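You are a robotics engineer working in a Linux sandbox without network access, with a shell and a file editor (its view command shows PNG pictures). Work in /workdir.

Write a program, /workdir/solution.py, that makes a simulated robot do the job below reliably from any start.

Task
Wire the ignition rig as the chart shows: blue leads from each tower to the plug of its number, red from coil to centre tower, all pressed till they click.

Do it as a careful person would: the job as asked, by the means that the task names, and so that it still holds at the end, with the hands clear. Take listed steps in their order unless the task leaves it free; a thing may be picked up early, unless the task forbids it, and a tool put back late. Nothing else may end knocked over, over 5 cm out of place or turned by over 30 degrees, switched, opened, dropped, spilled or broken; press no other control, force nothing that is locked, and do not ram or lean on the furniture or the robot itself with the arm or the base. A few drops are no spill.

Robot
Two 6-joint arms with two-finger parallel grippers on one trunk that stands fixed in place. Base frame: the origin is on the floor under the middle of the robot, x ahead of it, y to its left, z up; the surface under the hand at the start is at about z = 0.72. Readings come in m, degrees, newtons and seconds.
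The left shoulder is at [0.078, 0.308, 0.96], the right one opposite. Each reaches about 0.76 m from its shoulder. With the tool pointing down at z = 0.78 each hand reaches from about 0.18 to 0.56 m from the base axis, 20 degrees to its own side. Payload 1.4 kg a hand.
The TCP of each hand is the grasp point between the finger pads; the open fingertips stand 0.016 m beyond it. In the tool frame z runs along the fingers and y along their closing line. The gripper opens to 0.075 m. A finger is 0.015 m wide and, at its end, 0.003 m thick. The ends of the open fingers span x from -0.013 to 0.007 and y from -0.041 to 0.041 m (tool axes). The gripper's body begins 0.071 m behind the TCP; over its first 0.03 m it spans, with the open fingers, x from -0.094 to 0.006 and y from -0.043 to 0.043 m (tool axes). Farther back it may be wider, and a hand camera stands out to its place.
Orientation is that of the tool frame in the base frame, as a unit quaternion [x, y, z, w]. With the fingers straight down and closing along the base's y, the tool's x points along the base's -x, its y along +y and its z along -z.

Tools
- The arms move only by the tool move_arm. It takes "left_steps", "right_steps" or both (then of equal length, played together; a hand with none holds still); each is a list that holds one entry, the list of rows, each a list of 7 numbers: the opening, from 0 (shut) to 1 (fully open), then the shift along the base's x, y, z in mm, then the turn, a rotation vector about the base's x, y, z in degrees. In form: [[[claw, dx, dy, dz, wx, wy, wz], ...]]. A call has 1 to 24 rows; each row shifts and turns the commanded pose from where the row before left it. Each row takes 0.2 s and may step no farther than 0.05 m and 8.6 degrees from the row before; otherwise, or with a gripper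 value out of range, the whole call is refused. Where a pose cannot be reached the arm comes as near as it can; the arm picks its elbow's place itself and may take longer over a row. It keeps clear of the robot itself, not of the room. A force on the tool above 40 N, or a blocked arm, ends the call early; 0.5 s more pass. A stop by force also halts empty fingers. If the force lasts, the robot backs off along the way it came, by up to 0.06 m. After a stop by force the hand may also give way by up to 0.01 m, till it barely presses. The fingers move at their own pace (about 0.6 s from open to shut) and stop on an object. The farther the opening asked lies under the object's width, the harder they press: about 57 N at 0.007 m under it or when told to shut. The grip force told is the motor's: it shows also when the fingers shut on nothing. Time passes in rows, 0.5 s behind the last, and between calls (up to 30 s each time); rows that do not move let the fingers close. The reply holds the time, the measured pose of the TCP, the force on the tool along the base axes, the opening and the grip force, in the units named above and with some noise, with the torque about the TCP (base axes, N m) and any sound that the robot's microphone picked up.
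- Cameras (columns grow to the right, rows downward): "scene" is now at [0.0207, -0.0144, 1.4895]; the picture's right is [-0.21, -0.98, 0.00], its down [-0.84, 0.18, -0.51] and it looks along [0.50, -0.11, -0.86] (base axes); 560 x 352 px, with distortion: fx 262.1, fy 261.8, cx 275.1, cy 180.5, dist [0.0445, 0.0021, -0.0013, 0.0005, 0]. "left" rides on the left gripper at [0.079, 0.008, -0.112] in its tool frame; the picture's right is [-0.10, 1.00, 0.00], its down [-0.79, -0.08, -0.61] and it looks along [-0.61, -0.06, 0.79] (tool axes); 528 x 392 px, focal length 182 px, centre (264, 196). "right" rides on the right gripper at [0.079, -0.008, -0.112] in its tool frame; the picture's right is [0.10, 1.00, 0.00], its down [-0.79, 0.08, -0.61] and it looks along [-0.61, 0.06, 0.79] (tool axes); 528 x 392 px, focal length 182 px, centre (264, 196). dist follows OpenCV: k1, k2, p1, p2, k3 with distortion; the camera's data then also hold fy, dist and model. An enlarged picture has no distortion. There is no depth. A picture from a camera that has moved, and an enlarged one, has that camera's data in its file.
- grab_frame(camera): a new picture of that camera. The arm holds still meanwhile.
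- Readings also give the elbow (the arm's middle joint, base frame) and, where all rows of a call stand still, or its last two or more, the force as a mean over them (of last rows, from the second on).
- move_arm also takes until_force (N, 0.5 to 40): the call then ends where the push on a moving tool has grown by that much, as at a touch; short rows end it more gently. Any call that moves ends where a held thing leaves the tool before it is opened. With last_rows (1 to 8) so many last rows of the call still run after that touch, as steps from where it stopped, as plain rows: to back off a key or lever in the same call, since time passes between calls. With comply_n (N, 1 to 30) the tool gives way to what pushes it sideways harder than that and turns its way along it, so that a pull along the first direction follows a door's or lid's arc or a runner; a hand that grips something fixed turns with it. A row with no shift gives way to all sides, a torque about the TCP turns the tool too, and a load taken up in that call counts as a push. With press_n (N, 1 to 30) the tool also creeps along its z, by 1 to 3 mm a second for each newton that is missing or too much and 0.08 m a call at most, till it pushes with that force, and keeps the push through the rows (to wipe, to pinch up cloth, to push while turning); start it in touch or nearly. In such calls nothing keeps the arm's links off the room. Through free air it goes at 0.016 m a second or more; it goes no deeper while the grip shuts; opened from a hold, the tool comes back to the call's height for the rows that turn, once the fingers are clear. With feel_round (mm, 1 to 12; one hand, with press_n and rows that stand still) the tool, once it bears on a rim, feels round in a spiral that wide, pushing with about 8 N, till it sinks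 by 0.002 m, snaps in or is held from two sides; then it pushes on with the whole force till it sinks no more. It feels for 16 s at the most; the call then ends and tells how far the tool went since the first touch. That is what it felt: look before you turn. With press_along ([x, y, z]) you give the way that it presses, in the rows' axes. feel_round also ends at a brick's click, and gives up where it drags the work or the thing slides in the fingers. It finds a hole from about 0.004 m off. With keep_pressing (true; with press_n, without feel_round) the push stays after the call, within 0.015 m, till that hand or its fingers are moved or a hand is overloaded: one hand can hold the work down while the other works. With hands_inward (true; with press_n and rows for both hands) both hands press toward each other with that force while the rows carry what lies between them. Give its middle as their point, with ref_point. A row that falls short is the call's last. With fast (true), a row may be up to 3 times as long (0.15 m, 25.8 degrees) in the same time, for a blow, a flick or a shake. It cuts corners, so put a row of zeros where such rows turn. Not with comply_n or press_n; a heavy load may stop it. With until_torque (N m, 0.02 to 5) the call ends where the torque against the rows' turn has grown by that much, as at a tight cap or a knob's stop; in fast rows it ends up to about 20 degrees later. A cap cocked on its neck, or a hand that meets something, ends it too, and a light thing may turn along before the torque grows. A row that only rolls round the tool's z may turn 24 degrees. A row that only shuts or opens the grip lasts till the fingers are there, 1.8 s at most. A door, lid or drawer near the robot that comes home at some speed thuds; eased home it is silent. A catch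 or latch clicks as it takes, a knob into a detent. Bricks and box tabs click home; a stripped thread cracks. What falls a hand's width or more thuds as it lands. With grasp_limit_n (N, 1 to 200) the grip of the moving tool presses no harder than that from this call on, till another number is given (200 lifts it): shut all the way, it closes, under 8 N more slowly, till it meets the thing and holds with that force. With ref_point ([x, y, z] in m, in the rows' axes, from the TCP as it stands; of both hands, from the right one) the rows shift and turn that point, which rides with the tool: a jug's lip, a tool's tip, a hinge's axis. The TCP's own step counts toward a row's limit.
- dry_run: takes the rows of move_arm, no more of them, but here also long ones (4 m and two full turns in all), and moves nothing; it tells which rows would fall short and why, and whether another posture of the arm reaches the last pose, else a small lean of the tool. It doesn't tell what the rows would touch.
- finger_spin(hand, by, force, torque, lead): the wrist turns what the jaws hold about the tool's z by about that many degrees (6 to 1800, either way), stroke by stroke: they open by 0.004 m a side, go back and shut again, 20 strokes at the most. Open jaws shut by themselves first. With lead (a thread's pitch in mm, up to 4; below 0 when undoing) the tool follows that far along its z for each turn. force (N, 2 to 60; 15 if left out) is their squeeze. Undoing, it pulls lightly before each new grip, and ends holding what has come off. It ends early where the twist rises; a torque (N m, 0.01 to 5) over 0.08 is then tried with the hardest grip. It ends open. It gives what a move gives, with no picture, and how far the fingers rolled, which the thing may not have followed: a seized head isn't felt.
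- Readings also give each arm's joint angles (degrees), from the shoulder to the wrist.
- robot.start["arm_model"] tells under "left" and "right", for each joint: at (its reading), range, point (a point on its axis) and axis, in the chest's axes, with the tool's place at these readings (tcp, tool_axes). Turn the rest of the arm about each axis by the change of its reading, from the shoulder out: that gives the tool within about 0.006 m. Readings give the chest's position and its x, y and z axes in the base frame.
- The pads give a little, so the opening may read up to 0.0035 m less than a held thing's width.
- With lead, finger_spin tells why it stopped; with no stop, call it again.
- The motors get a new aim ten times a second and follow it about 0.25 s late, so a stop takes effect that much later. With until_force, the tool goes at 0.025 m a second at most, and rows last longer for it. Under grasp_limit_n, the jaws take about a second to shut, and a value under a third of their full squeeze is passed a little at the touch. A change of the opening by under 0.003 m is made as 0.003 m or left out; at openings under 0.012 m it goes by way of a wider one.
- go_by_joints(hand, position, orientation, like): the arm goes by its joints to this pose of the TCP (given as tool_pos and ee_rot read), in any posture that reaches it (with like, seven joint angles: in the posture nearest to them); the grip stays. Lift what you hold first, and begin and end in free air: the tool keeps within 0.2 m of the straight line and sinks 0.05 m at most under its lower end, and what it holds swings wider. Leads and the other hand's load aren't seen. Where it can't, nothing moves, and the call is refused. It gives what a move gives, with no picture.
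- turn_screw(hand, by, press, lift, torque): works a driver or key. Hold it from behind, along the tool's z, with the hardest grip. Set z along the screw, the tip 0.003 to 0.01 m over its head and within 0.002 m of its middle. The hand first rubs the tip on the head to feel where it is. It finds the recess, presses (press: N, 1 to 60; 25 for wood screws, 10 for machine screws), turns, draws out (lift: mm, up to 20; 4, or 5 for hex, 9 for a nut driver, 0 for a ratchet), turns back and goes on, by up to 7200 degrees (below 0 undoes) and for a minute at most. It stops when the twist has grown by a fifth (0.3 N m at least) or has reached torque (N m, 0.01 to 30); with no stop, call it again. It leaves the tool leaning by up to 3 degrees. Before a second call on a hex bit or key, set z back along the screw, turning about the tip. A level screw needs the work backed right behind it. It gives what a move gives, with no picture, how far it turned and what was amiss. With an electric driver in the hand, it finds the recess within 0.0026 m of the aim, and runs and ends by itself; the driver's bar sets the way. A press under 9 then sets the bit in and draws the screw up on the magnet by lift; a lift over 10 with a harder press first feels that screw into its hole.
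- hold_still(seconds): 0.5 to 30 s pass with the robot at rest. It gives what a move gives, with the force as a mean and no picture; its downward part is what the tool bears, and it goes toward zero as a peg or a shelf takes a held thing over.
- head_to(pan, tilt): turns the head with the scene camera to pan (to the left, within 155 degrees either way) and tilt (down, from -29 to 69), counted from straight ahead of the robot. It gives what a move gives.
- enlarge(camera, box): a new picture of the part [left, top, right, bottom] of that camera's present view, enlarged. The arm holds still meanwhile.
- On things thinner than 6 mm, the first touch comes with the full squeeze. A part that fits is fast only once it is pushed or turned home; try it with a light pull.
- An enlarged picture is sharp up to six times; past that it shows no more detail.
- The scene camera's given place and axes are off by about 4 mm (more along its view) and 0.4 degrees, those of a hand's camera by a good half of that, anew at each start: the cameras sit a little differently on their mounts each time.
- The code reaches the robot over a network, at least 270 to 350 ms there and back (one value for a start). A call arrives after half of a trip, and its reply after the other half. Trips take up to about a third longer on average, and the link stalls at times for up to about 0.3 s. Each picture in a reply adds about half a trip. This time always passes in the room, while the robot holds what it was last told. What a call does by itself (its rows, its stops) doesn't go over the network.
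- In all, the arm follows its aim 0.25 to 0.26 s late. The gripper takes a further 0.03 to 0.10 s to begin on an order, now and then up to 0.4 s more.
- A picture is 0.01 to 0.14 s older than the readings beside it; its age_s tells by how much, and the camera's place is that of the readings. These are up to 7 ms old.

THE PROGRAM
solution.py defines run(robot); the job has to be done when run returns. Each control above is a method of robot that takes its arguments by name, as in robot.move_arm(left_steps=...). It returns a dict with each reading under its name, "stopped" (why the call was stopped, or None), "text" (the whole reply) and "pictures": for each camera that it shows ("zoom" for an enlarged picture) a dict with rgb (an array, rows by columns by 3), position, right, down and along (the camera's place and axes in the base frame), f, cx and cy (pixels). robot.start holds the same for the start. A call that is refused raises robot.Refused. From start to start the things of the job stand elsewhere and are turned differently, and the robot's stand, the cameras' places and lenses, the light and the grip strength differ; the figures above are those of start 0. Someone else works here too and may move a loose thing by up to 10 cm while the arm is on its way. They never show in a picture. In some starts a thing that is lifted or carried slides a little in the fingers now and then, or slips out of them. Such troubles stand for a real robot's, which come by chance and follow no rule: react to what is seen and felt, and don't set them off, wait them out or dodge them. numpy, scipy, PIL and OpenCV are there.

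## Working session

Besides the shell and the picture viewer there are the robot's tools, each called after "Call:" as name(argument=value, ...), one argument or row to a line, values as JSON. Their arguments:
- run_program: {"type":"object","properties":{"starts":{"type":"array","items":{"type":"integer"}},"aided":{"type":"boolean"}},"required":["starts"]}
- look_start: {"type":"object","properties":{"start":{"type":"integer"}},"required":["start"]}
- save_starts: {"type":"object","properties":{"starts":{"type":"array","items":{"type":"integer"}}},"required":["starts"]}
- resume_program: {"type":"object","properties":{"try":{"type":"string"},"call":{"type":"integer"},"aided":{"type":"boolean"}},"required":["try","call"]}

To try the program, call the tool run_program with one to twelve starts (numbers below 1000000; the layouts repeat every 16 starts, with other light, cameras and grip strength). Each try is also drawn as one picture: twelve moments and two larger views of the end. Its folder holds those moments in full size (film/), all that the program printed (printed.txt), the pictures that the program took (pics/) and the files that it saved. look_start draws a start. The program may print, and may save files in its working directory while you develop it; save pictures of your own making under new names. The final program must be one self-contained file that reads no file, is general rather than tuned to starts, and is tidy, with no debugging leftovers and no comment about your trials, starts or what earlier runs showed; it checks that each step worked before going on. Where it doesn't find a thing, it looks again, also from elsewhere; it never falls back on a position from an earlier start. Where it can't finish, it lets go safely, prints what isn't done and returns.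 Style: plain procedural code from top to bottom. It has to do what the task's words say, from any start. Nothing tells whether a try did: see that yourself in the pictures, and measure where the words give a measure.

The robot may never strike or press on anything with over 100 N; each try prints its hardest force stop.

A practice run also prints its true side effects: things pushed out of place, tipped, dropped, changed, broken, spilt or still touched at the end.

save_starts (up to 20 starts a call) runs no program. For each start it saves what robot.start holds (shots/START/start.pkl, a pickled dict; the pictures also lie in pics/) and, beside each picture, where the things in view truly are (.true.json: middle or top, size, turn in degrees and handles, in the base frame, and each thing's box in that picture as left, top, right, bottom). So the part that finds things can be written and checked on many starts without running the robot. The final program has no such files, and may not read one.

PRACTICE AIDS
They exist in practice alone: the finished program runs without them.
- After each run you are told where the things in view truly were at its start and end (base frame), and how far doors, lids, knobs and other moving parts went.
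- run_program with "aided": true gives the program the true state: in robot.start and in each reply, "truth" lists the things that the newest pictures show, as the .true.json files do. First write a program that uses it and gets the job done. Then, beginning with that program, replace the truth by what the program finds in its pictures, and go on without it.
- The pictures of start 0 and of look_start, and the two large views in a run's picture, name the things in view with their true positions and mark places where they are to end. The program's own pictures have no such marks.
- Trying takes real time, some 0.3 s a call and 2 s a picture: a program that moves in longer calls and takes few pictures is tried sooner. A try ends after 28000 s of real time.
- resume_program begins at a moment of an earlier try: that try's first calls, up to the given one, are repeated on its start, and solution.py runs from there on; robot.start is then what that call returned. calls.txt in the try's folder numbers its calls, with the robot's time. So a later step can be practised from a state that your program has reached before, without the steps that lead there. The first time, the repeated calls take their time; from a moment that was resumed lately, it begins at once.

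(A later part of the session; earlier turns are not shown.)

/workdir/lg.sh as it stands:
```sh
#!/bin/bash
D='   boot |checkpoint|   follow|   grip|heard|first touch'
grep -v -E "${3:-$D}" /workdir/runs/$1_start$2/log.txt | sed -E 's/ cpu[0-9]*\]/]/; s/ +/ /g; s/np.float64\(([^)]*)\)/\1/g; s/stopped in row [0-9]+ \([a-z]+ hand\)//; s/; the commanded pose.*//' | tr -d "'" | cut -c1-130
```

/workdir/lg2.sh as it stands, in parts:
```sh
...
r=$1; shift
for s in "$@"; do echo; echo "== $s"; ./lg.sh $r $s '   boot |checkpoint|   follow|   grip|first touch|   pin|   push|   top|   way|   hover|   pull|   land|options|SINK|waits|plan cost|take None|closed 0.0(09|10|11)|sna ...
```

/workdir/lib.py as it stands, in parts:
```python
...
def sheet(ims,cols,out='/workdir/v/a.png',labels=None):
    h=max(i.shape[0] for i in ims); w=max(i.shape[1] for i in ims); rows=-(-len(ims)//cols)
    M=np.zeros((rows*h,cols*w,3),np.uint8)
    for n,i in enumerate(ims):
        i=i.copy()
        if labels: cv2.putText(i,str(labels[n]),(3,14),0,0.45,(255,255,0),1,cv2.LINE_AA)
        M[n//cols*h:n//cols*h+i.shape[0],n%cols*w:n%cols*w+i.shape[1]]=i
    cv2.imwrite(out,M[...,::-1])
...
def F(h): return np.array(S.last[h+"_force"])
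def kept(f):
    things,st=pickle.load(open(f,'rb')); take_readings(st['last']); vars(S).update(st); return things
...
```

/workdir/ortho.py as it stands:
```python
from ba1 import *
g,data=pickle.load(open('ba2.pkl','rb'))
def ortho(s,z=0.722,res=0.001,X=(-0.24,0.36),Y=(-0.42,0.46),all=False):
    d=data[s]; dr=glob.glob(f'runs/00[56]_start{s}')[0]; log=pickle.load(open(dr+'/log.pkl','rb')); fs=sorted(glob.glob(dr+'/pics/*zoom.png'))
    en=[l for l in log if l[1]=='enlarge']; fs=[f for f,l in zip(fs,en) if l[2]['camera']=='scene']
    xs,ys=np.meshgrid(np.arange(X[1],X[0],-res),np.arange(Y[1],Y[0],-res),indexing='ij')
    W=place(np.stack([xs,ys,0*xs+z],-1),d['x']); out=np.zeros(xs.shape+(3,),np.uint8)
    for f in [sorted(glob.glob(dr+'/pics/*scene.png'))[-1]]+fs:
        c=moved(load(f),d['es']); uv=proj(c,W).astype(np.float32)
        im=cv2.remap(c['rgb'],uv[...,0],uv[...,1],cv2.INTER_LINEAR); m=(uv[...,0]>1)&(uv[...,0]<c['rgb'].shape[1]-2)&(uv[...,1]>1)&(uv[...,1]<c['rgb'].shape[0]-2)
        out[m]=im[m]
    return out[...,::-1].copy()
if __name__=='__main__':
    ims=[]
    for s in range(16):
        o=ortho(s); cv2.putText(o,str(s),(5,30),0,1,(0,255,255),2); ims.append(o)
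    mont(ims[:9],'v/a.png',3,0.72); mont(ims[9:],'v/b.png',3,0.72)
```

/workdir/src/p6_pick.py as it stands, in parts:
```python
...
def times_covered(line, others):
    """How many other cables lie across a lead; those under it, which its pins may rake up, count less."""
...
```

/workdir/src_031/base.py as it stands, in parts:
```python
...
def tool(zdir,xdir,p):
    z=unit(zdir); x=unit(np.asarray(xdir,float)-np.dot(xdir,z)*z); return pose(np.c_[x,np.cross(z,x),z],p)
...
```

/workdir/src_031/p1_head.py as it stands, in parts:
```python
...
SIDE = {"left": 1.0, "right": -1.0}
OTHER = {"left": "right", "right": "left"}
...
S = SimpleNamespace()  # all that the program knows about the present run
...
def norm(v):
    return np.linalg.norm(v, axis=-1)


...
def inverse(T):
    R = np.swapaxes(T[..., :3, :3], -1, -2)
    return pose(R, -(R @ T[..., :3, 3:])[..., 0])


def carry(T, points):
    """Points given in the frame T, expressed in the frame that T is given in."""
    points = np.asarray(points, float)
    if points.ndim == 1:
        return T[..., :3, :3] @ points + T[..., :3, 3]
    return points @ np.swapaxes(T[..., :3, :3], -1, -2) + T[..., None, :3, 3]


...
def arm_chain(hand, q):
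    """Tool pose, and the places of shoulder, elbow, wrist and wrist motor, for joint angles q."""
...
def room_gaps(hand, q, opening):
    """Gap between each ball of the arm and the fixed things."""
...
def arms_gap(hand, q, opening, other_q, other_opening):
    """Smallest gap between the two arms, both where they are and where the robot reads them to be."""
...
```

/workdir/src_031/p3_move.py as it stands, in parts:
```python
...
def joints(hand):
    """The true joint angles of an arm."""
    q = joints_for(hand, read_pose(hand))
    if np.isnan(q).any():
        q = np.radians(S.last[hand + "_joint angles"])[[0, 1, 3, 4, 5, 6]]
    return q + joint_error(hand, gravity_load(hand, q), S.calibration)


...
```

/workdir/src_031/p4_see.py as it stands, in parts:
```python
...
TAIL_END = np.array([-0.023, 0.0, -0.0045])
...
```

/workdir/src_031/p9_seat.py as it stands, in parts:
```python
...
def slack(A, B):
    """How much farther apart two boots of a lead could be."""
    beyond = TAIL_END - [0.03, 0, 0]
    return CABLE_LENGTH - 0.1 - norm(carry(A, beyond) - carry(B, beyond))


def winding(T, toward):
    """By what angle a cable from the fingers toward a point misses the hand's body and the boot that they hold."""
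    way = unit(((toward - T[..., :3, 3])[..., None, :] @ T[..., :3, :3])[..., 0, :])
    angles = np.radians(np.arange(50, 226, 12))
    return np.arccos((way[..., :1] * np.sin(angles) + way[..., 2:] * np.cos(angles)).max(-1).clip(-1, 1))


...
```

```bash
cd /workdir && cat t39.py t52.py t36.py; ./lg.sh 031 8 | awk -F'[][ ]' '$2>=110 && $2<=160'; ls runs/031_start8 runs/031_start8/film | head -80
```

```text
from lib import *
ims=[];lab=[]
for a in sys.argv[1:]:
    r,s,n=a.split(':')
    f=glob.glob(f'runs/{r}_start{s}/keep_{int(n):04d}_*.pkl')[0]
    V=kept(f)[0]
    for v in (V if isinstance(V,list) else [V]):
        ims.append((255*(cv2.resize(v.rgb,(480,356))/255.)**0.6).astype(np.uint8)); lab.append(a+v.camera)
sheet(ims,4,labels=lab)
from lib import *
ims=[];lab=[]
for a in sys.argv[1:]:
    r,s,n=a.split(':')
    f=sorted(f for f in glob.glob(f'runs/{r}_start{s}/keep_*_pick.pkl') if int(f[-13:-9])<=int(n))[-1]
    V,found,options=kept(f)
    T=min(options)[3]
    L=found['blue']+found['red']
    chosen=min(L,key=lambda l:norm(l-T[:3,3]).min())
    v=max(V[1:],key=lambda v:inside(v,project(v,chosen)).mean()*3-v.T[2,2])
    u=project(v,np.vstack([chosen,boot_places(chosen)])); c=(u.min(0)+u.max(0))/2; h=max((u.max(0)-u.min(0)).max()/2+25,110); k=240/h
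    M=np.array([[k,0,240-k*c[0]],[0,k,240-k*c[1]]])
    im=cv2.warpAffine(v.rgb,M,(480,480),flags=cv2.INTER_CUBIC); im=(255*(im/255.)**0.7).astype(np.uint8)
    for j,l in enumerate(L):
        p=project(v,l)@M[:,:2].T+M[:,2]
        for i in range(0,len(l),2): cv2.circle(im,tuple(p[i].astype(int)),1,(255,255,0) if l is chosen else PAL[1+j%7],-1)
    for p in project(v,carry(T,FINGERTIPS))@M[:,:2].T+M[:,2]: cv2.circle(im,tuple(p.astype(int)),2,(255,0,0),-1)
    ims.append(im); lab.append(a+' %s'%[(6*len(l),round(float(times_covered(l,[o for o in L if o is not l])),1)) for l in [chosen]+[l for l in L if l is not chosen and len(l)>10]])
sheet(ims,4,labels=lab)
from ortho import *
ims=[]
for s in range(16):
    o=ortho(s,X=(-0.2,0.32),Y=(-0.38,0.42)); cv2.putText(o,str(s),(5,30),0,1,(0,255,255),2); ims.append(o)
mont(ims,'v/a.png',4,0.6)
[124 271s] closed 0.0097
[127 271s] plan cost 4.8
[127 271s] take None
[127 271s] waits {left: 0.4, right: 0.4}
[127 271s] seat right plug 1 {left: -140.0, right: -110.0} cost 4.8 [-61. 8. -10.]
[133 283s] {the right forearm leant on something, up to 11 N: }
[133 283s] hover [ 2.1 -3.9 9.5] [-5. 32. 9.] q3 146
[134 283s] pin [17.9 44. 53.8] read [16. 33.1 46.7] 0.7 0.83
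[135 286s] STOP : the force on the tool passed its limit at 44 N (the readings are fro
[135 286s] {the right forearm leant on something, up to 11 N: }
[135 286s] ENTER False
[136 287s] pull 0 40.4 [ 8. 4. -0.] 0.0097
[139 290s] seat failed
[139 290s] waits {left: 0.2, right: 0.2}
[139 290s] seat left tower 1 {left: -120.0, right: -50.0} cost 7.9 [-18. -8. 4.]
[139 290s] way 114 0.001
[140 294s] STOP : the force on the tool passed its limit at 40 N (the readings are fro
[140 294s] seat failed
[140 294s] waits {left: 0.3, right: 0.3}
[140 294s] seat right plug 1 {left: -150.0, right: -80.0} cost 12.0 [-59. 5. -1.]
[147 307s] hover [ 0.2 -4.1 3.7] [-4. 34. 18.] q3 142
[148 307s] pin [17.8 14.1 31.5] read [ 8. 7.6 32.5] 0.12 0.85
[150 310s] pin [ 8.9 24.3 44.5] read [ 9. 19. 38.7] 0.7 0.82
[152 314s] pin [ 7.5 18.5 31.4] read [ 8.9 14.9 27.5] 0.68 0.82
[153 316s] STOP : the force on the tool passed its limit at 40 N (the readings are fro
[153 316s] ENTER False
[154 318s] pull 0 28.0 [-2. 9. 9.] 0.0097
[158 321s] seat failed
[158 321s] regrip [left]
runs/031_start8:
calls.txt
ck_0044.pkl
ck_0096.pkl
ck_0127.pkl
ck_0139.pkl
ck_0140.pkl
ck_0158.pkl
ck_0160.pkl
ck_0195.pkl
ck_0260.pkl
ck_0297.pkl
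ck_0306.pkl
ck_0370.pkl
ck_0407.pkl
film
film.png
keep_0054_pick.pkl
keep_0073_air.pkl
keep_0078_hand.pkl
keep_0080_hand.pkl
keep_0084_hand.pkl
keep_0086_hand.pkl
keep_0091_hand.pkl
keep_0103_air.pkl
keep_0108_hand.pkl
keep_0111_hand.pkl
keep_0115_hand.pkl
keep_0118_hand.pkl
keep_0127_hand.pkl
keep_0132_hand.pkl
keep_0134_pin.pkl
keep_0139_hand.pkl
keep_0144_hand.pkl
keep_0148_pin.pkl
keep_0150_pin.pkl
keep_0152_pin.pkl
keep_0158_hand.pkl
keep_0172_air.pkl
keep_0178_hand.pkl
keep_0181_hand.pkl
keep_0186_hand.pkl
keep_0195_hand.pkl
keep_0200_hand.pkl
keep_0202_pin.pkl
keep_0204_pin.pkl
keep_0207_pin.pkl
keep_0210_pin.pkl
keep_0212_pin.pkl
keep_0214_pin.pkl
keep_0216_pin.pkl
keep_0218_pin.pkl
keep_0220_pin.pkl
keep_0223_pin.pkl
keep_0226_pin.pkl
keep_0228_pin.pkl
keep_0231_pin.pkl
keep_0244_hand.pkl
keep_0248_hand.pkl
keep_0252_hand.pkl
keep_0263_hand.pkl
keep_0265_pin.pkl
keep_0267_pin.pkl
keep_0269_pin.pkl
keep_0272_pin.pkl
keep_0284_hand.pkl
keep_0287_hand.pkl
keep_0290_hand.pkl
keep_0306_rig.pkl
keep_0317_pick.pkl
keep_0336_air.pkl
keep_0345_air.pkl
keep_0351_hand.pkl
keep_0354_hand.pkl
keep_0359_hand.pkl
keep_0367_hand.pkl
keep_0377_air.pkl
keep_0386_air.pkl
keep_0392_hand.pkl
keep_0395_hand.pkl
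```

```bash
cd /workdir && ./lg.sh 031 14 | awk -F'[][ ]' '$2>=110 && $2<=160'; ls runs/031_start14 | head -80
```

```text
[116 264s] scan [(0.7, 276)] [282, 42] 
[116 264s] take cost 2.4 False [-60. -15.]
[133 291s] closed 0.0106
[136 291s] plan cost 4.1
[136 291s] take None
[136 291s] waits {left: 0.3, right: 0.3}
[136 291s] seat left tower 1 {left: -100.0, right: -70.0} cost 4.1 [-52. -0. -1.]
[136 291s] way 198 0.002
[141 307s] hover [-9. -4.3 -1.5] [ 3. -20. 6.] q3 71
[142 307s] pin [ 12. -51.7 28.5] read [ 13.5 -41.1 26.8] 0.63 0.89
[143 310s] STOP : the arm was blocked
[143 310s] ENTER False
[144 311s] pull 0 19.8 [-1. -1. 2.] 0.0099
[148 314s] seat failed
[148 314s] waits {left: 0.6, right: 0.5}
[148 314s] seat left plug 1 {left: -120.0, right: -30.0} cost 7.9 [-44. -2. 3.]
[148 314s] way 114 0.0
[151 322s] hover [ 0.4 0.1 -0.1] [-5. 13. 2.] q3 47
[152 322s] pin [ 4.1 4.2 21.7] read [ 0.1 -0.3 22.4] 0.67 0.87
[154 325s] pin [1.2 0.8 8. ] read [1.1 0.6 7.7] 0.59 0.85
[157 330s] land u -9.4 v -1.8 z -9.5 0.23 brass 0.0 [-2.3 1.8 -9.5] [-2. 8. 8.]
[157 330s] ENTER True
[158 332s] push 11 [-0.2 1. -3.1] [-3. 7. 16.]
[159 335s] push 15 [-1. 2.2 -6.3] [-3. 4. 20.]
[160 338s] push 19 [ -2.6 4.1 -11.4] [-4. 5. 24.]
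calls.txt
ck_0047.pkl
ck_0109.pkl
ck_0136.pkl
ck_0148.pkl
ck_0180.pkl
ck_0218.pkl
ck_0242.pkl
ck_0246.pkl
ck_0303.pkl
ck_0333.pkl
ck_0372.pkl
ck_0408.pkl
ck_0417.pkl
film
film.png
keep_0057_pick.pkl
keep_0081_air.pkl
keep_0087_hand.pkl
keep_0090_hand.pkl
keep_0096_hand.pkl
keep_0105_hand.pkl
keep_0116_air.pkl
keep_0121_hand.pkl
keep_0124_hand.pkl
keep_0129_hand.pkl
keep_0136_hand.pkl
keep_0140_hand.pkl
keep_0142_pin.pkl
keep_0143_blocked.pkl
keep_0148_hand.pkl
keep_0150_hand.pkl
keep_0152_pin.pkl
keep_0154_pin.pkl
keep_0157_pin.pkl
keep_0169_hand.pkl
keep_0172_hand.pkl
keep_0183_hand.pkl
keep_0185_pin.pkl
keep_0187_pin.pkl
keep_0190_pin.pkl
keep_0202_hand.pkl
keep_0204_hand.pkl
keep_0206_hand.pkl
keep_0208_hand.pkl
keep_0210_hand.pkl
keep_0212_hand.pkl
keep_0214_hand.pkl
keep_0216_hand.pkl
keep_0242_hand.pkl
keep_0258_pick.pkl
keep_0270_air.pkl
keep_0279_air.pkl
keep_0284_hand.pkl
keep_0287_hand.pkl
keep_0292_hand.pkl
keep_0299_hand.pkl
keep_0310_air.pkl
keep_0315_hand.pkl
keep_0318_hand.pkl
keep_0324_hand.pkl
keep_0333_hand.pkl
keep_0337_hand.pkl
keep_0340_pin.pkl
keep_0342_pin.pkl
keep_0344_pin.pkl
keep_0347_pin.pkl
keep_0359_hand.pkl
keep_0363_hand.pkl
keep_0375_hand.pkl
keep_0377_pin.pkl
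keep_0379_pin.pkl
keep_0382_pin.pkl
keep_0394_hand.pkl
keep_0397_hand.pkl
keep_0400_hand.pkl
keep_0417_rig.pkl
keep_0428_pick.pkl
log.txt
pics
```

```bash
cd /workdir && python3 t39.py 031:8:132 031:8:134 031:8:144 031:14:140 031:14:142 && cat > t53.py <<'E'
from lib import *
for a in sys.argv[1:]:
    r,s,n=a.split(':')
    f=glob.glob(f'runs/{r}_start{s}/keep_{int(n):04d}_*.pkl')[0]
    kept(f)
    print(a, 'arms gap',arms_gap('left',joints('left'),0.01,joints('right'),0.01))
    for h in SIDE:
        q=joints(h); g=room_gaps(h,q,0.01)
        T,sh,el,wr,mo=arm_chain(h,q)
        print(h,np.degrees(q).round(),'gap',g.min().round(3),g.argmin(),len(g),g[-8:].round(3),'F',F(h),'tcp',T[:3,3].round(3),'wrist',wr.round(3),'elbow',el.round(3),'motor',mo.round(3))
    if len(S.held)==2: 
        A,B=[tool(h)@S.held[h] for h in SIDE]; print('slack',slack(A,B),'tail dist',norm(carry(A,TAIL_END)-carry(B,TAIL_END)))
E
python3 t53.py 031:8:132 031:8:134 031:8:144 031:8:148 031:8:152 031:14:140 031:14:142 031:14:143
```

```text
031:8:132 arms gap 0.01836130195999174
left [ 48.  52.  40.  51.  68. -82.] gap 0.075 48 49 [0.322 0.284 0.242 0.203 0.166 0.135 0.124 0.075] F [ -6.  -19.5  -2.7] tcp [ 0.455 -0.174  0.971] wrist [ 0.378 -0.054  1.171] elbow [0.213 0.13  1.122] motor [ 0.434 -0.117  1.141]
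right [ 13.  18. 149. -51.  97.  93.] gap 0.068 21 49 [0.181 0.095 0.121 0.162 0.206 0.196 0.185 0.11 ] F [ 2.3 26.9  4.7] tcp [ 0.479 -0.18   0.876] wrist [ 0.27  -0.251  0.985] elbow [ 0.161 -0.277  1.21 ] motor [ 0.357 -0.232  0.996]
slack 0.0841067576786935 tail dist 0.10163822030118286
031:8:134 arms gap 0.008134720168206672
left [ 48.  53.  41.  49.  66. -82.] gap 0.074 48 49 [0.32  0.284 0.242 0.203 0.166 0.135 0.123 0.074] F [ -1.7 -22.1  -9.2] tcp [ 0.453 -0.181  0.969] wrist [ 0.378 -0.056  1.166] elbow [0.213 0.129 1.12 ] motor [ 0.435 -0.119  1.138]
right [ 14.  23. 146. -51. 104. 104.] gap 0.066 26 49 [0.181 0.1   0.122 0.159 0.201 0.202 0.18  0.107] F [-5.1 31.7  9.3] tcp [ 0.499 -0.192  0.87 ] wrist [ 0.283 -0.246  0.975] elbow [ 0.18  -0.271  1.203] motor [ 0.37  -0.225  0.984]
slack 0.06620730402191383 tail dist 0.11521118934754473
031:8:144 arms gap 0.023855405513337497
left [  45.   54.   41.   42.   56. -107.] gap 0.073 48 49 [0.293 0.303 0.261 0.22  0.181 0.148 0.121 0.073] F [ -6.7 -16.3   0.8] tcp [ 0.477 -0.203  0.994] wrist [ 0.399 -0.041  1.157] elbow [0.224 0.135 1.117] motor [ 0.461 -0.103  1.137]
right [  0.  22. 140. -49.  75.  81.] gap 0.09 15 49 [0.212 0.131 0.143 0.171 0.207 0.226 0.181 0.108] F [-4.6 20.9 10.7] tcp [ 0.512 -0.212  0.891] wrist [ 0.311 -0.299  0.988] elbow [ 0.18  -0.299  1.204] motor [ 0.399 -0.298  1.004]
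slack 0.06454059786350644 tail dist 0.11342829910796769
031:8:148 arms gap 0.035053833306534915
left [  46.   54.   43.   42.   56. -107.] gap 0.072 48 49 [0.293 0.297 0.258 0.217 0.178 0.145 0.121 0.072] F [ -0.8 -33.1  -8.5] tcp [ 0.468 -0.207  0.979] wrist [ 0.396 -0.047  1.147] elbow [0.222 0.132 1.116] motor [ 0.456 -0.109  1.124]
right [ -0.  26. 142. -49.  75.  85.] gap 0.054 13 49 [0.187 0.118 0.132 0.162 0.2   0.237 0.176 0.105] F [-3.7 34.5 18.3] tcp [ 0.499 -0.218  0.857] wrist [ 0.306 -0.302  0.97 ] elbow [ 0.196 -0.301  1.197] motor [ 0.395 -0.303  0.977]
slack 0.04703985883923373 tail dist 0.13119400508790782
031:8:152 arms gap 0.04419001785630987
left [  47.   55.   43.   39.   54. -108.] gap 0.071 48 49 [0.296 0.289 0.255 0.214 0.175 0.142 0.118 0.071] F [  0.4 -18.4 -11.9] tcp [ 0.463 -0.223  0.979] wrist [ 0.393 -0.055  1.138] elbow [0.221 0.128 1.112] motor [ 0.452 -0.119  1.119]
right [ -3.  33. 141. -60.  67.  78.] gap 0.044 13 49 [0.173 0.109 0.121 0.151 0.189 0.229 0.166 0.098] F [-5.8 25.8 17.1] tcp [ 0.499 -0.215  0.846] wrist [ 0.307 -0.311  0.942] elbow [ 0.225 -0.308  1.18 ] motor [ 0.395 -0.315  0.957]
slack 0.03877230855774649 tail dist 0.14227790906385987
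031:14:140 arms gap 0.03273839452088413
left [ 66.  46.  76.  10. 124. -49.] gap 0.067 46 49 [0.156 0.139 0.13  0.1   0.077 0.067 0.092 0.084] F [  4.8 -12.6   3.7] tcp [ 0.405 -0.175  0.915] wrist [ 0.244 -0.109  1.065] elbow [0.146 0.109 1.144] motor [ 0.28  -0.19   1.053]
right [-17.  20. 144. -31.  37.  49.] gap 0.072 13 49 [0.185 0.11  0.13  0.166 0.206 0.247 0.183 0.109] F [-1.6 15.2 -1.8] tcp [ 0.415 -0.251  0.867] wrist [ 0.286 -0.371  0.989] elbow [ 0.166 -0.333  1.208] motor [ 0.37  -0.397  0.974]
slack 0.10952615903438331 tail dist 0.08448567567721674
031:14:142 arms gap 0.03449893331068779
left [ 64.  50.  71.  17. 123. -49.] gap 0.063 17 49 [0.153 0.14  0.146 0.113 0.087 0.071 0.093 0.078] F [  3.2 -19.8   6.4] tcp [ 0.413 -0.162  0.889] wrist [ 0.26  -0.116  1.055] elbow [0.156 0.1   1.131] motor [ 0.298 -0.194  1.033]
right [-17.  20. 144. -28.  35.  49.] gap 0.072 14 49 [0.183 0.11  0.13  0.165 0.206 0.247 0.183 0.109] F [-3.3 19.9 -0.7] tcp [ 0.406 -0.245  0.865] wrist [ 0.285 -0.37   0.989] elbow [ 0.166 -0.333  1.208] motor [ 0.369 -0.396  0.97 ]
slack 0.12372284001352854 tail dist 0.07820656516288607
031:14:143 arms gap 0.03533025508051198
left [ 64.  48.  76.  12. 119. -48.] gap 0.058 17 49 [0.15  0.133 0.142 0.111 0.087 0.072 0.094 0.081] F [-1.3 -2.9  1.3] tcp [ 0.409 -0.169  0.883] wrist [ 0.258 -0.107  1.049] elbow [0.154 0.105 1.137] motor [ 0.296 -0.186  1.031]
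right [-16.  21. 144. -24.  33.  48.] gap 0.063 13 49 [0.179 0.109 0.129 0.165 0.206 0.247 0.183 0.109] F [ 0.7  4.4 -2.1] tcp [ 0.393 -0.235  0.862] wrist [ 0.286 -0.367  0.987] elbow [ 0.168 -0.332  1.207] motor [ 0.368 -0.391  0.961]
slack 0.1408828124126857 tail dist 0.06139831816665737
```

View /workdir/v/a.png

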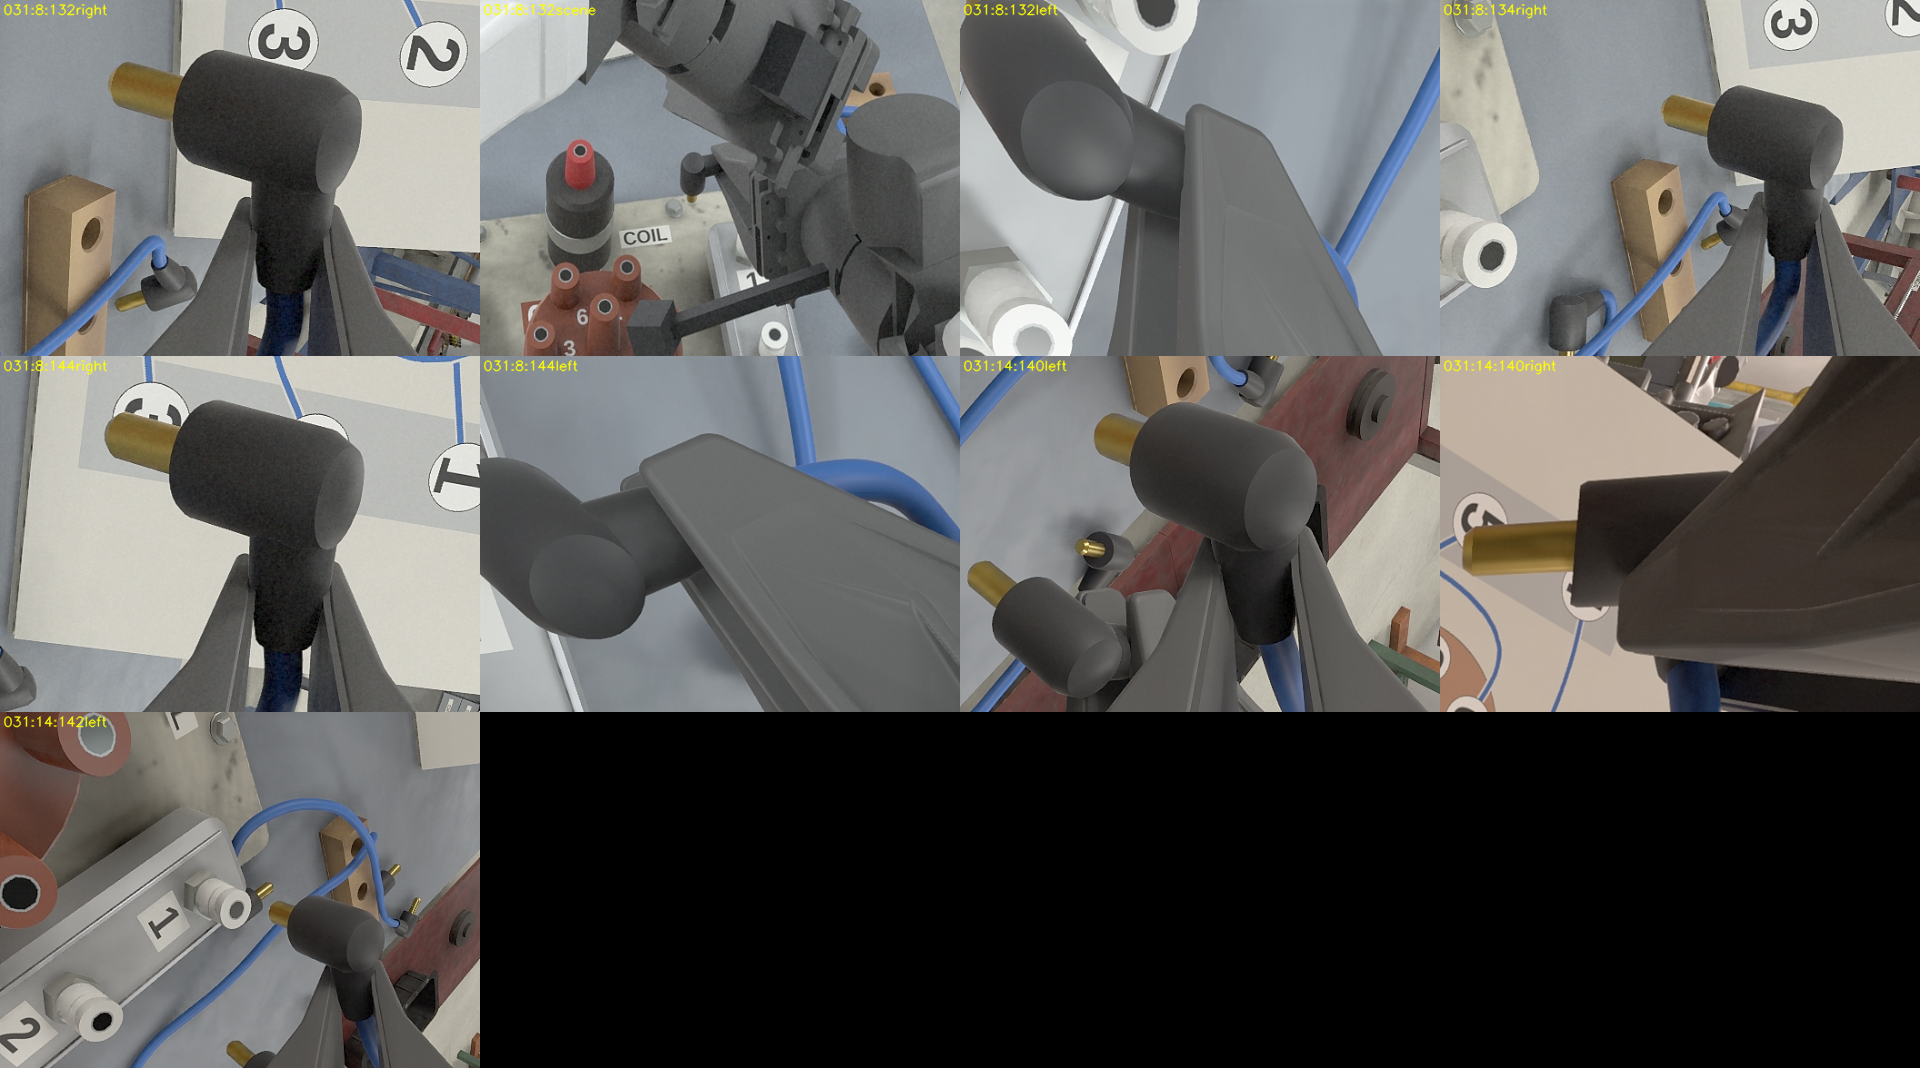

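```bash
cd /workdir && python3 t36.py && cat >> t53.py <<'E'
E
cat > t54.py <<'E'
from lib import *
for a in sys.argv[1:]:
    r,s,n=a.split(':')
    f=glob.glob(f'runs/{r}_start{s}/keep_{int(n):04d}_*.pkl')[0]
    kept(f)
    if len(S.held)==2:
        out=[]
        for h in SIDE:
            T=tool(h); B=tool(OTHER[h])@S.held[OTHER[h]]
            p=carry(B,TAIL_END-[.03,0,0])
            out.append((h,(carry(inverse(T),p)*1000).round(),round(float(winding(T,p)),2),np.degrees(joints(h)).round()))
        print(a,*out[0],'|',*out[1])
E
python3 t54.py 031:8:127 031:8:132 031:8:134 031:14:136 031:14:140 031:14:142
```

```text
031:8:127 left [ -18. -195.  127.] 1.28 [  40.   16.   47.   67.  102. -102.] | right [-113. -217.   -1.] 1.28 [ 61.  50.  85. -53. 155. -54.]
031:8:132 left [ 36. -17. 100.] 0.55 [ 48.  52.  40.  51.  68. -82.] | right [-18.  68. -90.] 0.64 [ 13.  18. 149. -51.  97.  93.]
031:8:134 left [ 56.  -6. 109.] 0.4 [ 48.  53.  41.  49.  66. -82.] | right [ -11.   65. -111.] 0.53 [ 14.  23. 146. -51. 104. 104.]
031:14:136 left [ -28. -164.  123.] 1.29 [ 40.  21.  52.  70. 140. -66.] | right [-182. -137.   30.] 1.17 [ 65.  74.  41. -39. 165. -35.]
031:14:140 left [-76. -18.  88.] 1.59 [ 66.  46.  76.  10. 124. -49.] | right [34. 57. -6.] 1.03 [-17.  20. 144. -31.  37.  49.]
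031:14:142 left [-96.  -0.  58.] 1.45 [ 64.  50.  71.  17. 123. -49.] | right [26. 38. 24.] 0.82 [-17.  20. 144. -28.  35.  49.]
```

View /workdir/v/a.png

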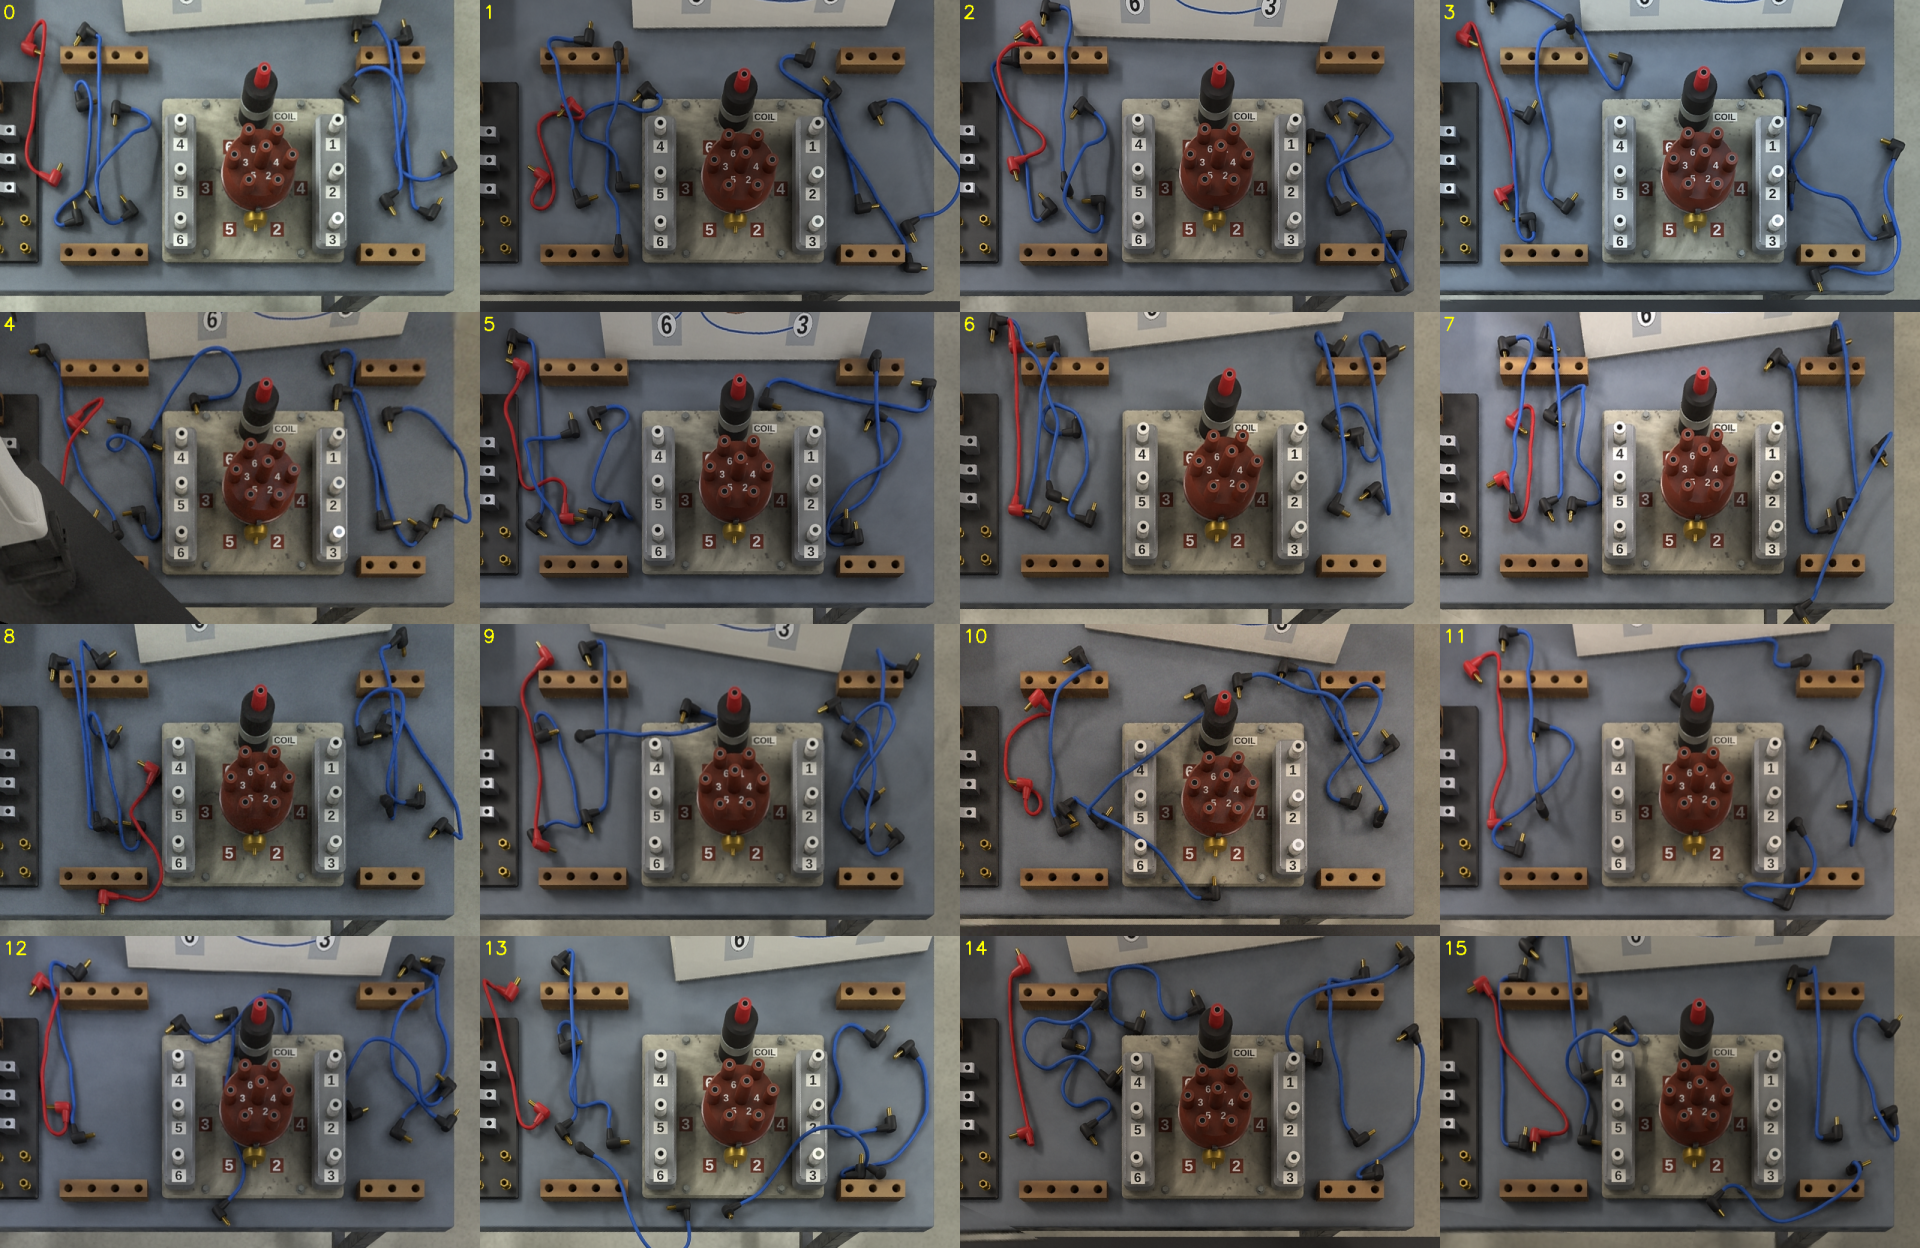

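```bash
cd /workdir && cat > t55.py <<'E'
from lib import *
import re
r=sys.argv[1]
for s in sys.argv[2:]:
    log=open(f'runs/{r}_start{s}/log.txt').read().splitlines()
    for f in sorted(glob.glob(f'runs/{r}_start{s}/keep_*_pick.pkl')):
        n=int(f[-13:-9]); V,found,options=kept(f)
        if not options or min(options)[0]>50: print(s,n,'none'); continue
        T=min(options)[3]; L=found['blue']+found['red']
        chosen=min(L,key=lambda l:norm(l-T[:3,3]).min())
        after=[l for l in log if int(l[1:].split()[0])>=n]
        res=next((l.split('] ')[1] for l in after if re.search(r'\] (take (None|tangled|lost|no grip)|pick .*None)',l)),'?')
        first=next((l.split('] ',1)[1] for l in after if '] scan' in l),'?')
        cov=lambda l:round(float(times_covered(l,[o for o in L if o is not l])),1)
        print(s,n,'chosen',(6*len(chosen),cov(chosen)),'others',[(6*len(l),cov(l)) for l in L if l is not chosen and len(l)>10],res[:14],first[-7:] if 'tangled' in first else '')
E
python3 t55.py 031 2 5 6 7 8 9 10 11 12 13 14 15
```

```text
2 66 chosen (294, 0.0) others [(300, 0.8), (276, 1.0), (312, 0.8)] take None 
2 206 chosen (312, 1.3) others [(294, 2.0), (264, 1.8)] take tangled tangled
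2 244 chosen (306, 0.8) others [(312, 2.0), (114, 1.0), (84, 0.0)] take None 
2 316 chosen (312, 1.3) others [(198, 1.1), (312, 1.0), (78, 0.6), (120, 0.6), (228, 3.9), (108, 1.8), (156, 2.1), (240, 4.6)] take tangled tangled
2 351 chosen (312, 2.6) others [(312, 3.0), (312, 0.9), (108, 0.8), (312, 2.5), (162, 3.4), (306, 3.0)] pick [0.11   0 
5 60 chosen (312, 1.1) others [(282, 1.0), (288, 1.0)] take None 
5 279 chosen (264, 0.0) others [(270, 1.3), (300, 0.6), (306, 1.3)] take None 
6 61 chosen (288, 0.3) others [(258, 1.3), (294, 1.0), (246, 0.0)] take tangled tangled
6 103 chosen (294, 0.0) others [(312, 0.0), (294, 0.8), (204, 0.0)] take None 
6 309 chosen (300, 0.0) others [(300, 0.3), (264, 1.0)] take None 
7 67 chosen (300, 1.0) others [(300, 0.3), (312, 1.3), (264, 1.8)] take tangled tangled
7 105 chosen (312, 0.6) others [(312, 1.6), (210, 1.4), (216, 2.8)] take None 
7 293 chosen (306, 0.8) others [(312, 1.3), (312, 1.0), (240, 0.0)] take None 
8 54 chosen (288, 0.3) others [(288, 1.3), (264, 1.8)] take None 
8 317 chosen (306, 0.8) others [(312, 0.3), (282, 1.0), (300, 0.0)] take None 
9 57 chosen (312, 1.1) others [(258, 1.3), (234, 2.0)] take tangled tangled
9 95 chosen (270, 0.3) others [(288, 0.8), (300, 1.0), (198, 0.0)] take tangled tangled
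9 136 chosen (294, 0.3) others [(294, 2.8), (294, 0.3), (276, 0.8)] take None 
9 289 chosen (258, 1.0) others [(294, 1.8), (138, 1.1), (216, 2.9), (156, 0.8)] take tangled tangled
9 325 chosen (132, 0.3) others [(312, 0.0), (240, 1.0), (120, 0.8), (234, 0.0)] ? 
10 62 chosen (300, 0.8) others [(234, 0.0), (198, 0.8), (162, 0.8), (96, 0.0)] take tangled tangled
10 101 chosen (294, 2.0) others [(288, 2.1), (264, 1.9), (126, 0.0), (72, 0.0), (138, 0.8)] take None 
10 248 chosen (300, 0.6) others [(300, 1.0), (186, 2.6), (90, 2.4), (204, 0.0)] take None 
10 322 chosen (312, 1.1) others [(312, 1.3), (162, 1.0), (66, 1.3), (270, 0.0)] ? 
11 70 chosen (294, 0.0) others [(306, 0.0), (126, 0.0)] take None 
11 236 chosen (300, 0.3) others [(288, 1.0), (312, 1.6)] take None 
11 304 chosen (300, 1.0) others [(288, 0.0), (312, 0.3)] take None 
12 65 chosen (294, 0.6) others [(306, 2.0), (306, 2.0)] take None 
13 57 chosen (300, 0.0) others [(312, 0.3), (306, 1.0)] take None 
13 230 chosen (312, 0.3) others [(192, 0.0), (192, 0.0), (84, 0.8)] take None 
14 57 chosen (306, 0.0) others [(300, 0.3), (276, 1.0), (258, 0.0)] take None 
14 258 chosen (240, 0.0) others [(210, 1.1), (234, 1.0), (258, 0.0), (174, 0.0)] take None 
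14 428 chosen (300, 0.3) others [(294, 1.0), (264, 0.0)] ? 
15 62 chosen (282, 0.0) others [(72, 0.3), (246, 1.0), (246, 0.8)] take None 
15 240 chosen (300, 0.0) others [(288, 0.0), (174, 0.0)] take None 
```

```bash
cd /workdir && for s in 2 5 6 7 8 9 10 11 12 13 14 15; do echo "== $s"; ./lg.sh 031 $s | grep -E 'take cost|\] seat|ENTER|eased|regrip|take (None|tang|lost|no)|closed|JOB' | sed -E 's/^\[([0-9]+) ([0-9]+)s\]//; s/left/L/g; s/right/R/g; s/take cost/tc/; s/False/F/; s/True/T/; s/eased (.) .*/e\1/; s/\.0([,}])/\1/g; s/\. / /g; s/take None/OK/; s/closed 0.0(09|10|11).*/c/; s/ENTER /E/; s/JOB.*/JOB/' | tr -d '\n'; echo; done
```

```text
== 2
 JOB tc 0.0 F [ 0 20.] c OK tc 0.8 F [-30 30.] c OK seat L tower 1 {L: -50, R: 50} cost 1.2 [-30 -31 9.] ET eT seat R plug 1 {L: -50, R: 50} cost 0.9 [ 2 -21 4.] ET eF JOB take tangled tc 3.0 F [30 10.] c OK take tangled take tangled
== 5
 JOB tc 4.3 T [30 30.] tc 4.5 T [-40 30.] tc 5.0 T [60 20.] tc 5.0 T [-30 30.] tc 0.1 F [30 20.] c OK tc 5.4 T [-60 30.] tc 1.9 F [-60 10.] c OK seat R plug 1 {L: -10, R: -30} cost 1.9 [-60 -9 4.] ET eF seat L tower 1 {L: -10, R: -30} cost 0.8 [ 35 -18 -10.] ET eF JOB tc inf tc 9.1 T [ 50 -15.] tc 0.2 F [ 0 20.] c OK tc 7.2 T [50 20.] tc 3.8 F [40 10.]
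== 6
 JOB take tangled tc 2.7 F [-60 20.] c OK tc inf tc 3.6 T [-50 -15.] tc 1.1 F [-40 -15.] c OK seat L tower 1 {L: -100, R: -70} cost 5.0 [-60 -19 11.] ET eT seat R plug 1 {L: -100, R: -70} cost 2.5 [-43 13 -4.] EF seat failed seat R plug 1 {L: -100, R: -100} cost 5.8 [-43 12 0.] ET eF JOB tc 2.0 F [-30 30.] c OK tc 2.6 F [-80 20.] c OK seat L tower 2 {L: -110, R: -50} cost 6.2 [-81 -18 16.] ET eF
== 7
 JOB take tangled tc 4.3 T [20 10.] tc 0.9 F [30 10.] c OK tc 3.0 T [40 30.] tc inf tc 1.4 F [60 10.] c OK seat L tower 1 {L: 0, R: 10} cost 2.8 [66 -9 2.] ET eF seat R plug 1 {L: 0, R: 10} cost 1.1 [ 28 -13 -6.] seat R plug 1 {L: 0, R: 100} cost 2.6 [46 -9 -4.] ET eF JOB tc 0.2 F [-30 30.] c OK tc 11.2 T [ 60 -15.] tc 6.2 F [80 0.] c OK regrip [R] tc 6.4 F [ 80 -15.]
== 8
 JOB tc 3.1 F [-20 10.] c OK tc 2.1 F [-60 -15.] c OK seat R plug 1 {L: -140, R: -110} cost 4.8 [-61 8 -10.] EF seat failed seat L tower 1 {L: -120, R: -50} cost 7.9 [-18 -8 4.] seat failed seat R plug 1 {L: -150, R: -80} cost 12.0 [-59 5 -1.] EF seat failed regrip [L] tc 1.2 F [-20 30.] c OK seat L tower 1 {L: -50, R: -10} cost 10.0 [-18 -29 4.] ET eF seat R plug 1 {L: -50, R: -10} cost 8.0 [-56 5 -1.] ET eF JOB tc 7.7 T [60 20.] tc 0.3 F [30 10.] c OK tc 8.7 T [30 30.] tc 3.3 F [30 30.] c OK seat L tower 2 {L: -60, R: 50} cost 3.3 [ 32 -29 -8.] ET eF
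== 9
 JOB take tangled take tangled tc 1.7 F [-40 0.] c OK tc inf tc 3.2 F [60 10.] c OK seat L tower 1 {L: -20, R: -30} cost 2.4 [ 61 -11 -1.] ET eT seat R plug 1 {L: -20, R: -30} cost 1.0 [-40 1 3.] ET eF JOB take tangled tc 2.9 F [-60 20.]
== 10
 JOB take tangled tc 1.0 F [-40 10.] c OK tc 1.5 F [ 40 -15.] c OK seat L tower 1 {L: 40, R: 20} cost 2.5 [30 13 9.] ET eT seat R plug 1 {L: 40, R: 20} cost 1.8 [-43 -9 5.] ET eF JOB tc 1.0 F [ 0 30.] c OK take tangled tc 9.8 F [-60 10.] tc 7.5 F [100 10.] tc 9.4 F [-50 10.] closed 0.0
== 11
 JOB tc 0.2 F [40 20.] c OK tc 0.0 F [ 0 20.] c OK seat L tower 1 {L: -20, R: -30} cost 0.9 [ 39 -19 -8.] ET eF seat R plug 1 {L: -20, R: -30} cost 0.4 [ 2 -17 -2.] ET eF JOB tc 1.1 F [ 40 -15.] c OK take tangled tc 0.5 F [-40 10.] c OK tc 4.6 F [-80 20.] c OK seat R plug 2 {L: -100, R: -10} cost 7.0 [-81 -18 10.] ET eF seat L tower 2 {L: -100, R: -10} cost 2.9 [-42 -11 2.] ET
== 12
 JOB tc 1.3 F [-40 20.] c OK tc 3.4 T [-50 -15.] tc 4.2 F [-80 0.] c OK seat L tower 1 {L: -100, R: -40} cost 6.4 [-39 -17 8.] ET eF seat R plug 1 {L: -100, R: -40} cost 6.0 [-81 -3 -0.] seat R plug 1 {L: -100, R: -30} cost 8.1 [-88 -1 -1.] ET eF ET eF seat failed seat R plug 1 {L: -100, R: -30} cost 16.9 [-89 -0 -5.] ET eF seat failed seated [0.36] seated [0.35] seated [0.34] seated [0.29] seated [0.32] seated [0.31] seated [0.28] seated [0.31] seated [0.36] seated [0.4] seated [0.36] seated [0.35] seated [0.35] seated [0.4] seated [0.36] seated [0.28 0.3 ] seated [0.4 0.37] seated [0.36 0.27] tc 2.1 T [40 0.] tc 0.1 F [40 10.] c OK seat L tower 1 {L: 0, R: -60} cost 7.4 [42 -9 -7.] ET eF
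== 13
 JOB tc 5.0 F [80 20.] c OK tc 2.7 T [40 30.] tc 0.5 F [-40 20.] c OK seat R plug 1 {L: -20, R: -30} cost 4.4 [-42 -18 8.] ET eF seat L tower 1 {L: -20, R: -30} cost 3.8 [ 79 -16 -15.] ET eF JOB tc 0.1 F [-30 10.] c OK tc 5.3 T [-50 10.] tc inf tc 10.6 F [50 10.] tc 9.4 F [50 30.] c tc inf tc inf tc 3.5 F [10 20.] closed 0.0 tc inf
== 14
 JOB tc 2.3 F [-50 0.] c OK tc 2.4 F [-60 -15.] c OK seat L tower 1 {L: -100, R: -70} cost 4.1 [-52 -0 -1.] EF seat failed seat L plug 1 {L: -120, R: -30} cost 7.9 [-44 -2 3.] ET eF seat R tower 1 {L: -120, R: -30} cost 6.9 [-62 8 -6.] ET eF seat failed seated [0.34] seated [0.55] seated [0.58] take lost tc inf tc 1.8 F [ 40 -15.] c OK tc 1.9 F [20 10.] c OK seat L tower 1 {L: 40, R: 40} cost 8.0 [31 12 6.] ET eF seat R plug 1 {L: 40, R: 40} cost 1.2 [ 22 -10 -2.] ET eF JOB
== 15
 JOB tc 5.4 T [60 10.] tc 2.1 F [-50 30.] c OK tc 4.1 T [40 30.] tc 3.7 F [50 30.] c OK seat R plug 1 {L: -50, R: 80} cost 3.3 [ 49 -31 -13.] EF seat failed seat R plug 1 {L: -50, R: 50} cost 7.1 [ 48 -31 -11.] ET eT seat L tower 1 {L: -50, R: 50} cost 1.7 [-49 -28 13.] ET eF JOB tc 1.0 F [-20 20.] c OK tc 5.1 F [ 60 -15.] closed 0.0 tc 5.9 T [-60 0.] tc 5.2 F [-80 10.] c OK seat L tower 2 {L: -110, R: -20} cost 6.7 [-37 -22 11.] ET eT seat R plug 2 {L: -110, R: -20} cost 6.3 [-80 -12 10.] regrip [R] seated [0.53] seated [0.57] seated [0.55] tc 0.1 F [30 10.]
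```

```bash
cd /workdir && cat > t56.py <<'E'
from lib import *
ims=[];lab=[]
r=sys.argv[1]
for s in sys.argv[2:]:
    fs=sorted(glob.glob(f'runs/{r}_start{s}/keep_*_rig.pkl'))
    if not fs: continue
    V=kept(fs[-1])[0]
    for v in (V[0],max(V[1:],key=lambda v:-v.T[2,2])):
        ims.append((255*(cv2.resize(v.rgb,(480,340))/255.)**0.7).astype(np.uint8)); lab.append(s+' '+fs[-1][-12:-8]+' %d'%len(S.plugged))
sheet(ims,4,labels=lab)
E
python3 t56.py 031 5 6 7 8 9 11 13 14
```

```text
(no output)
```

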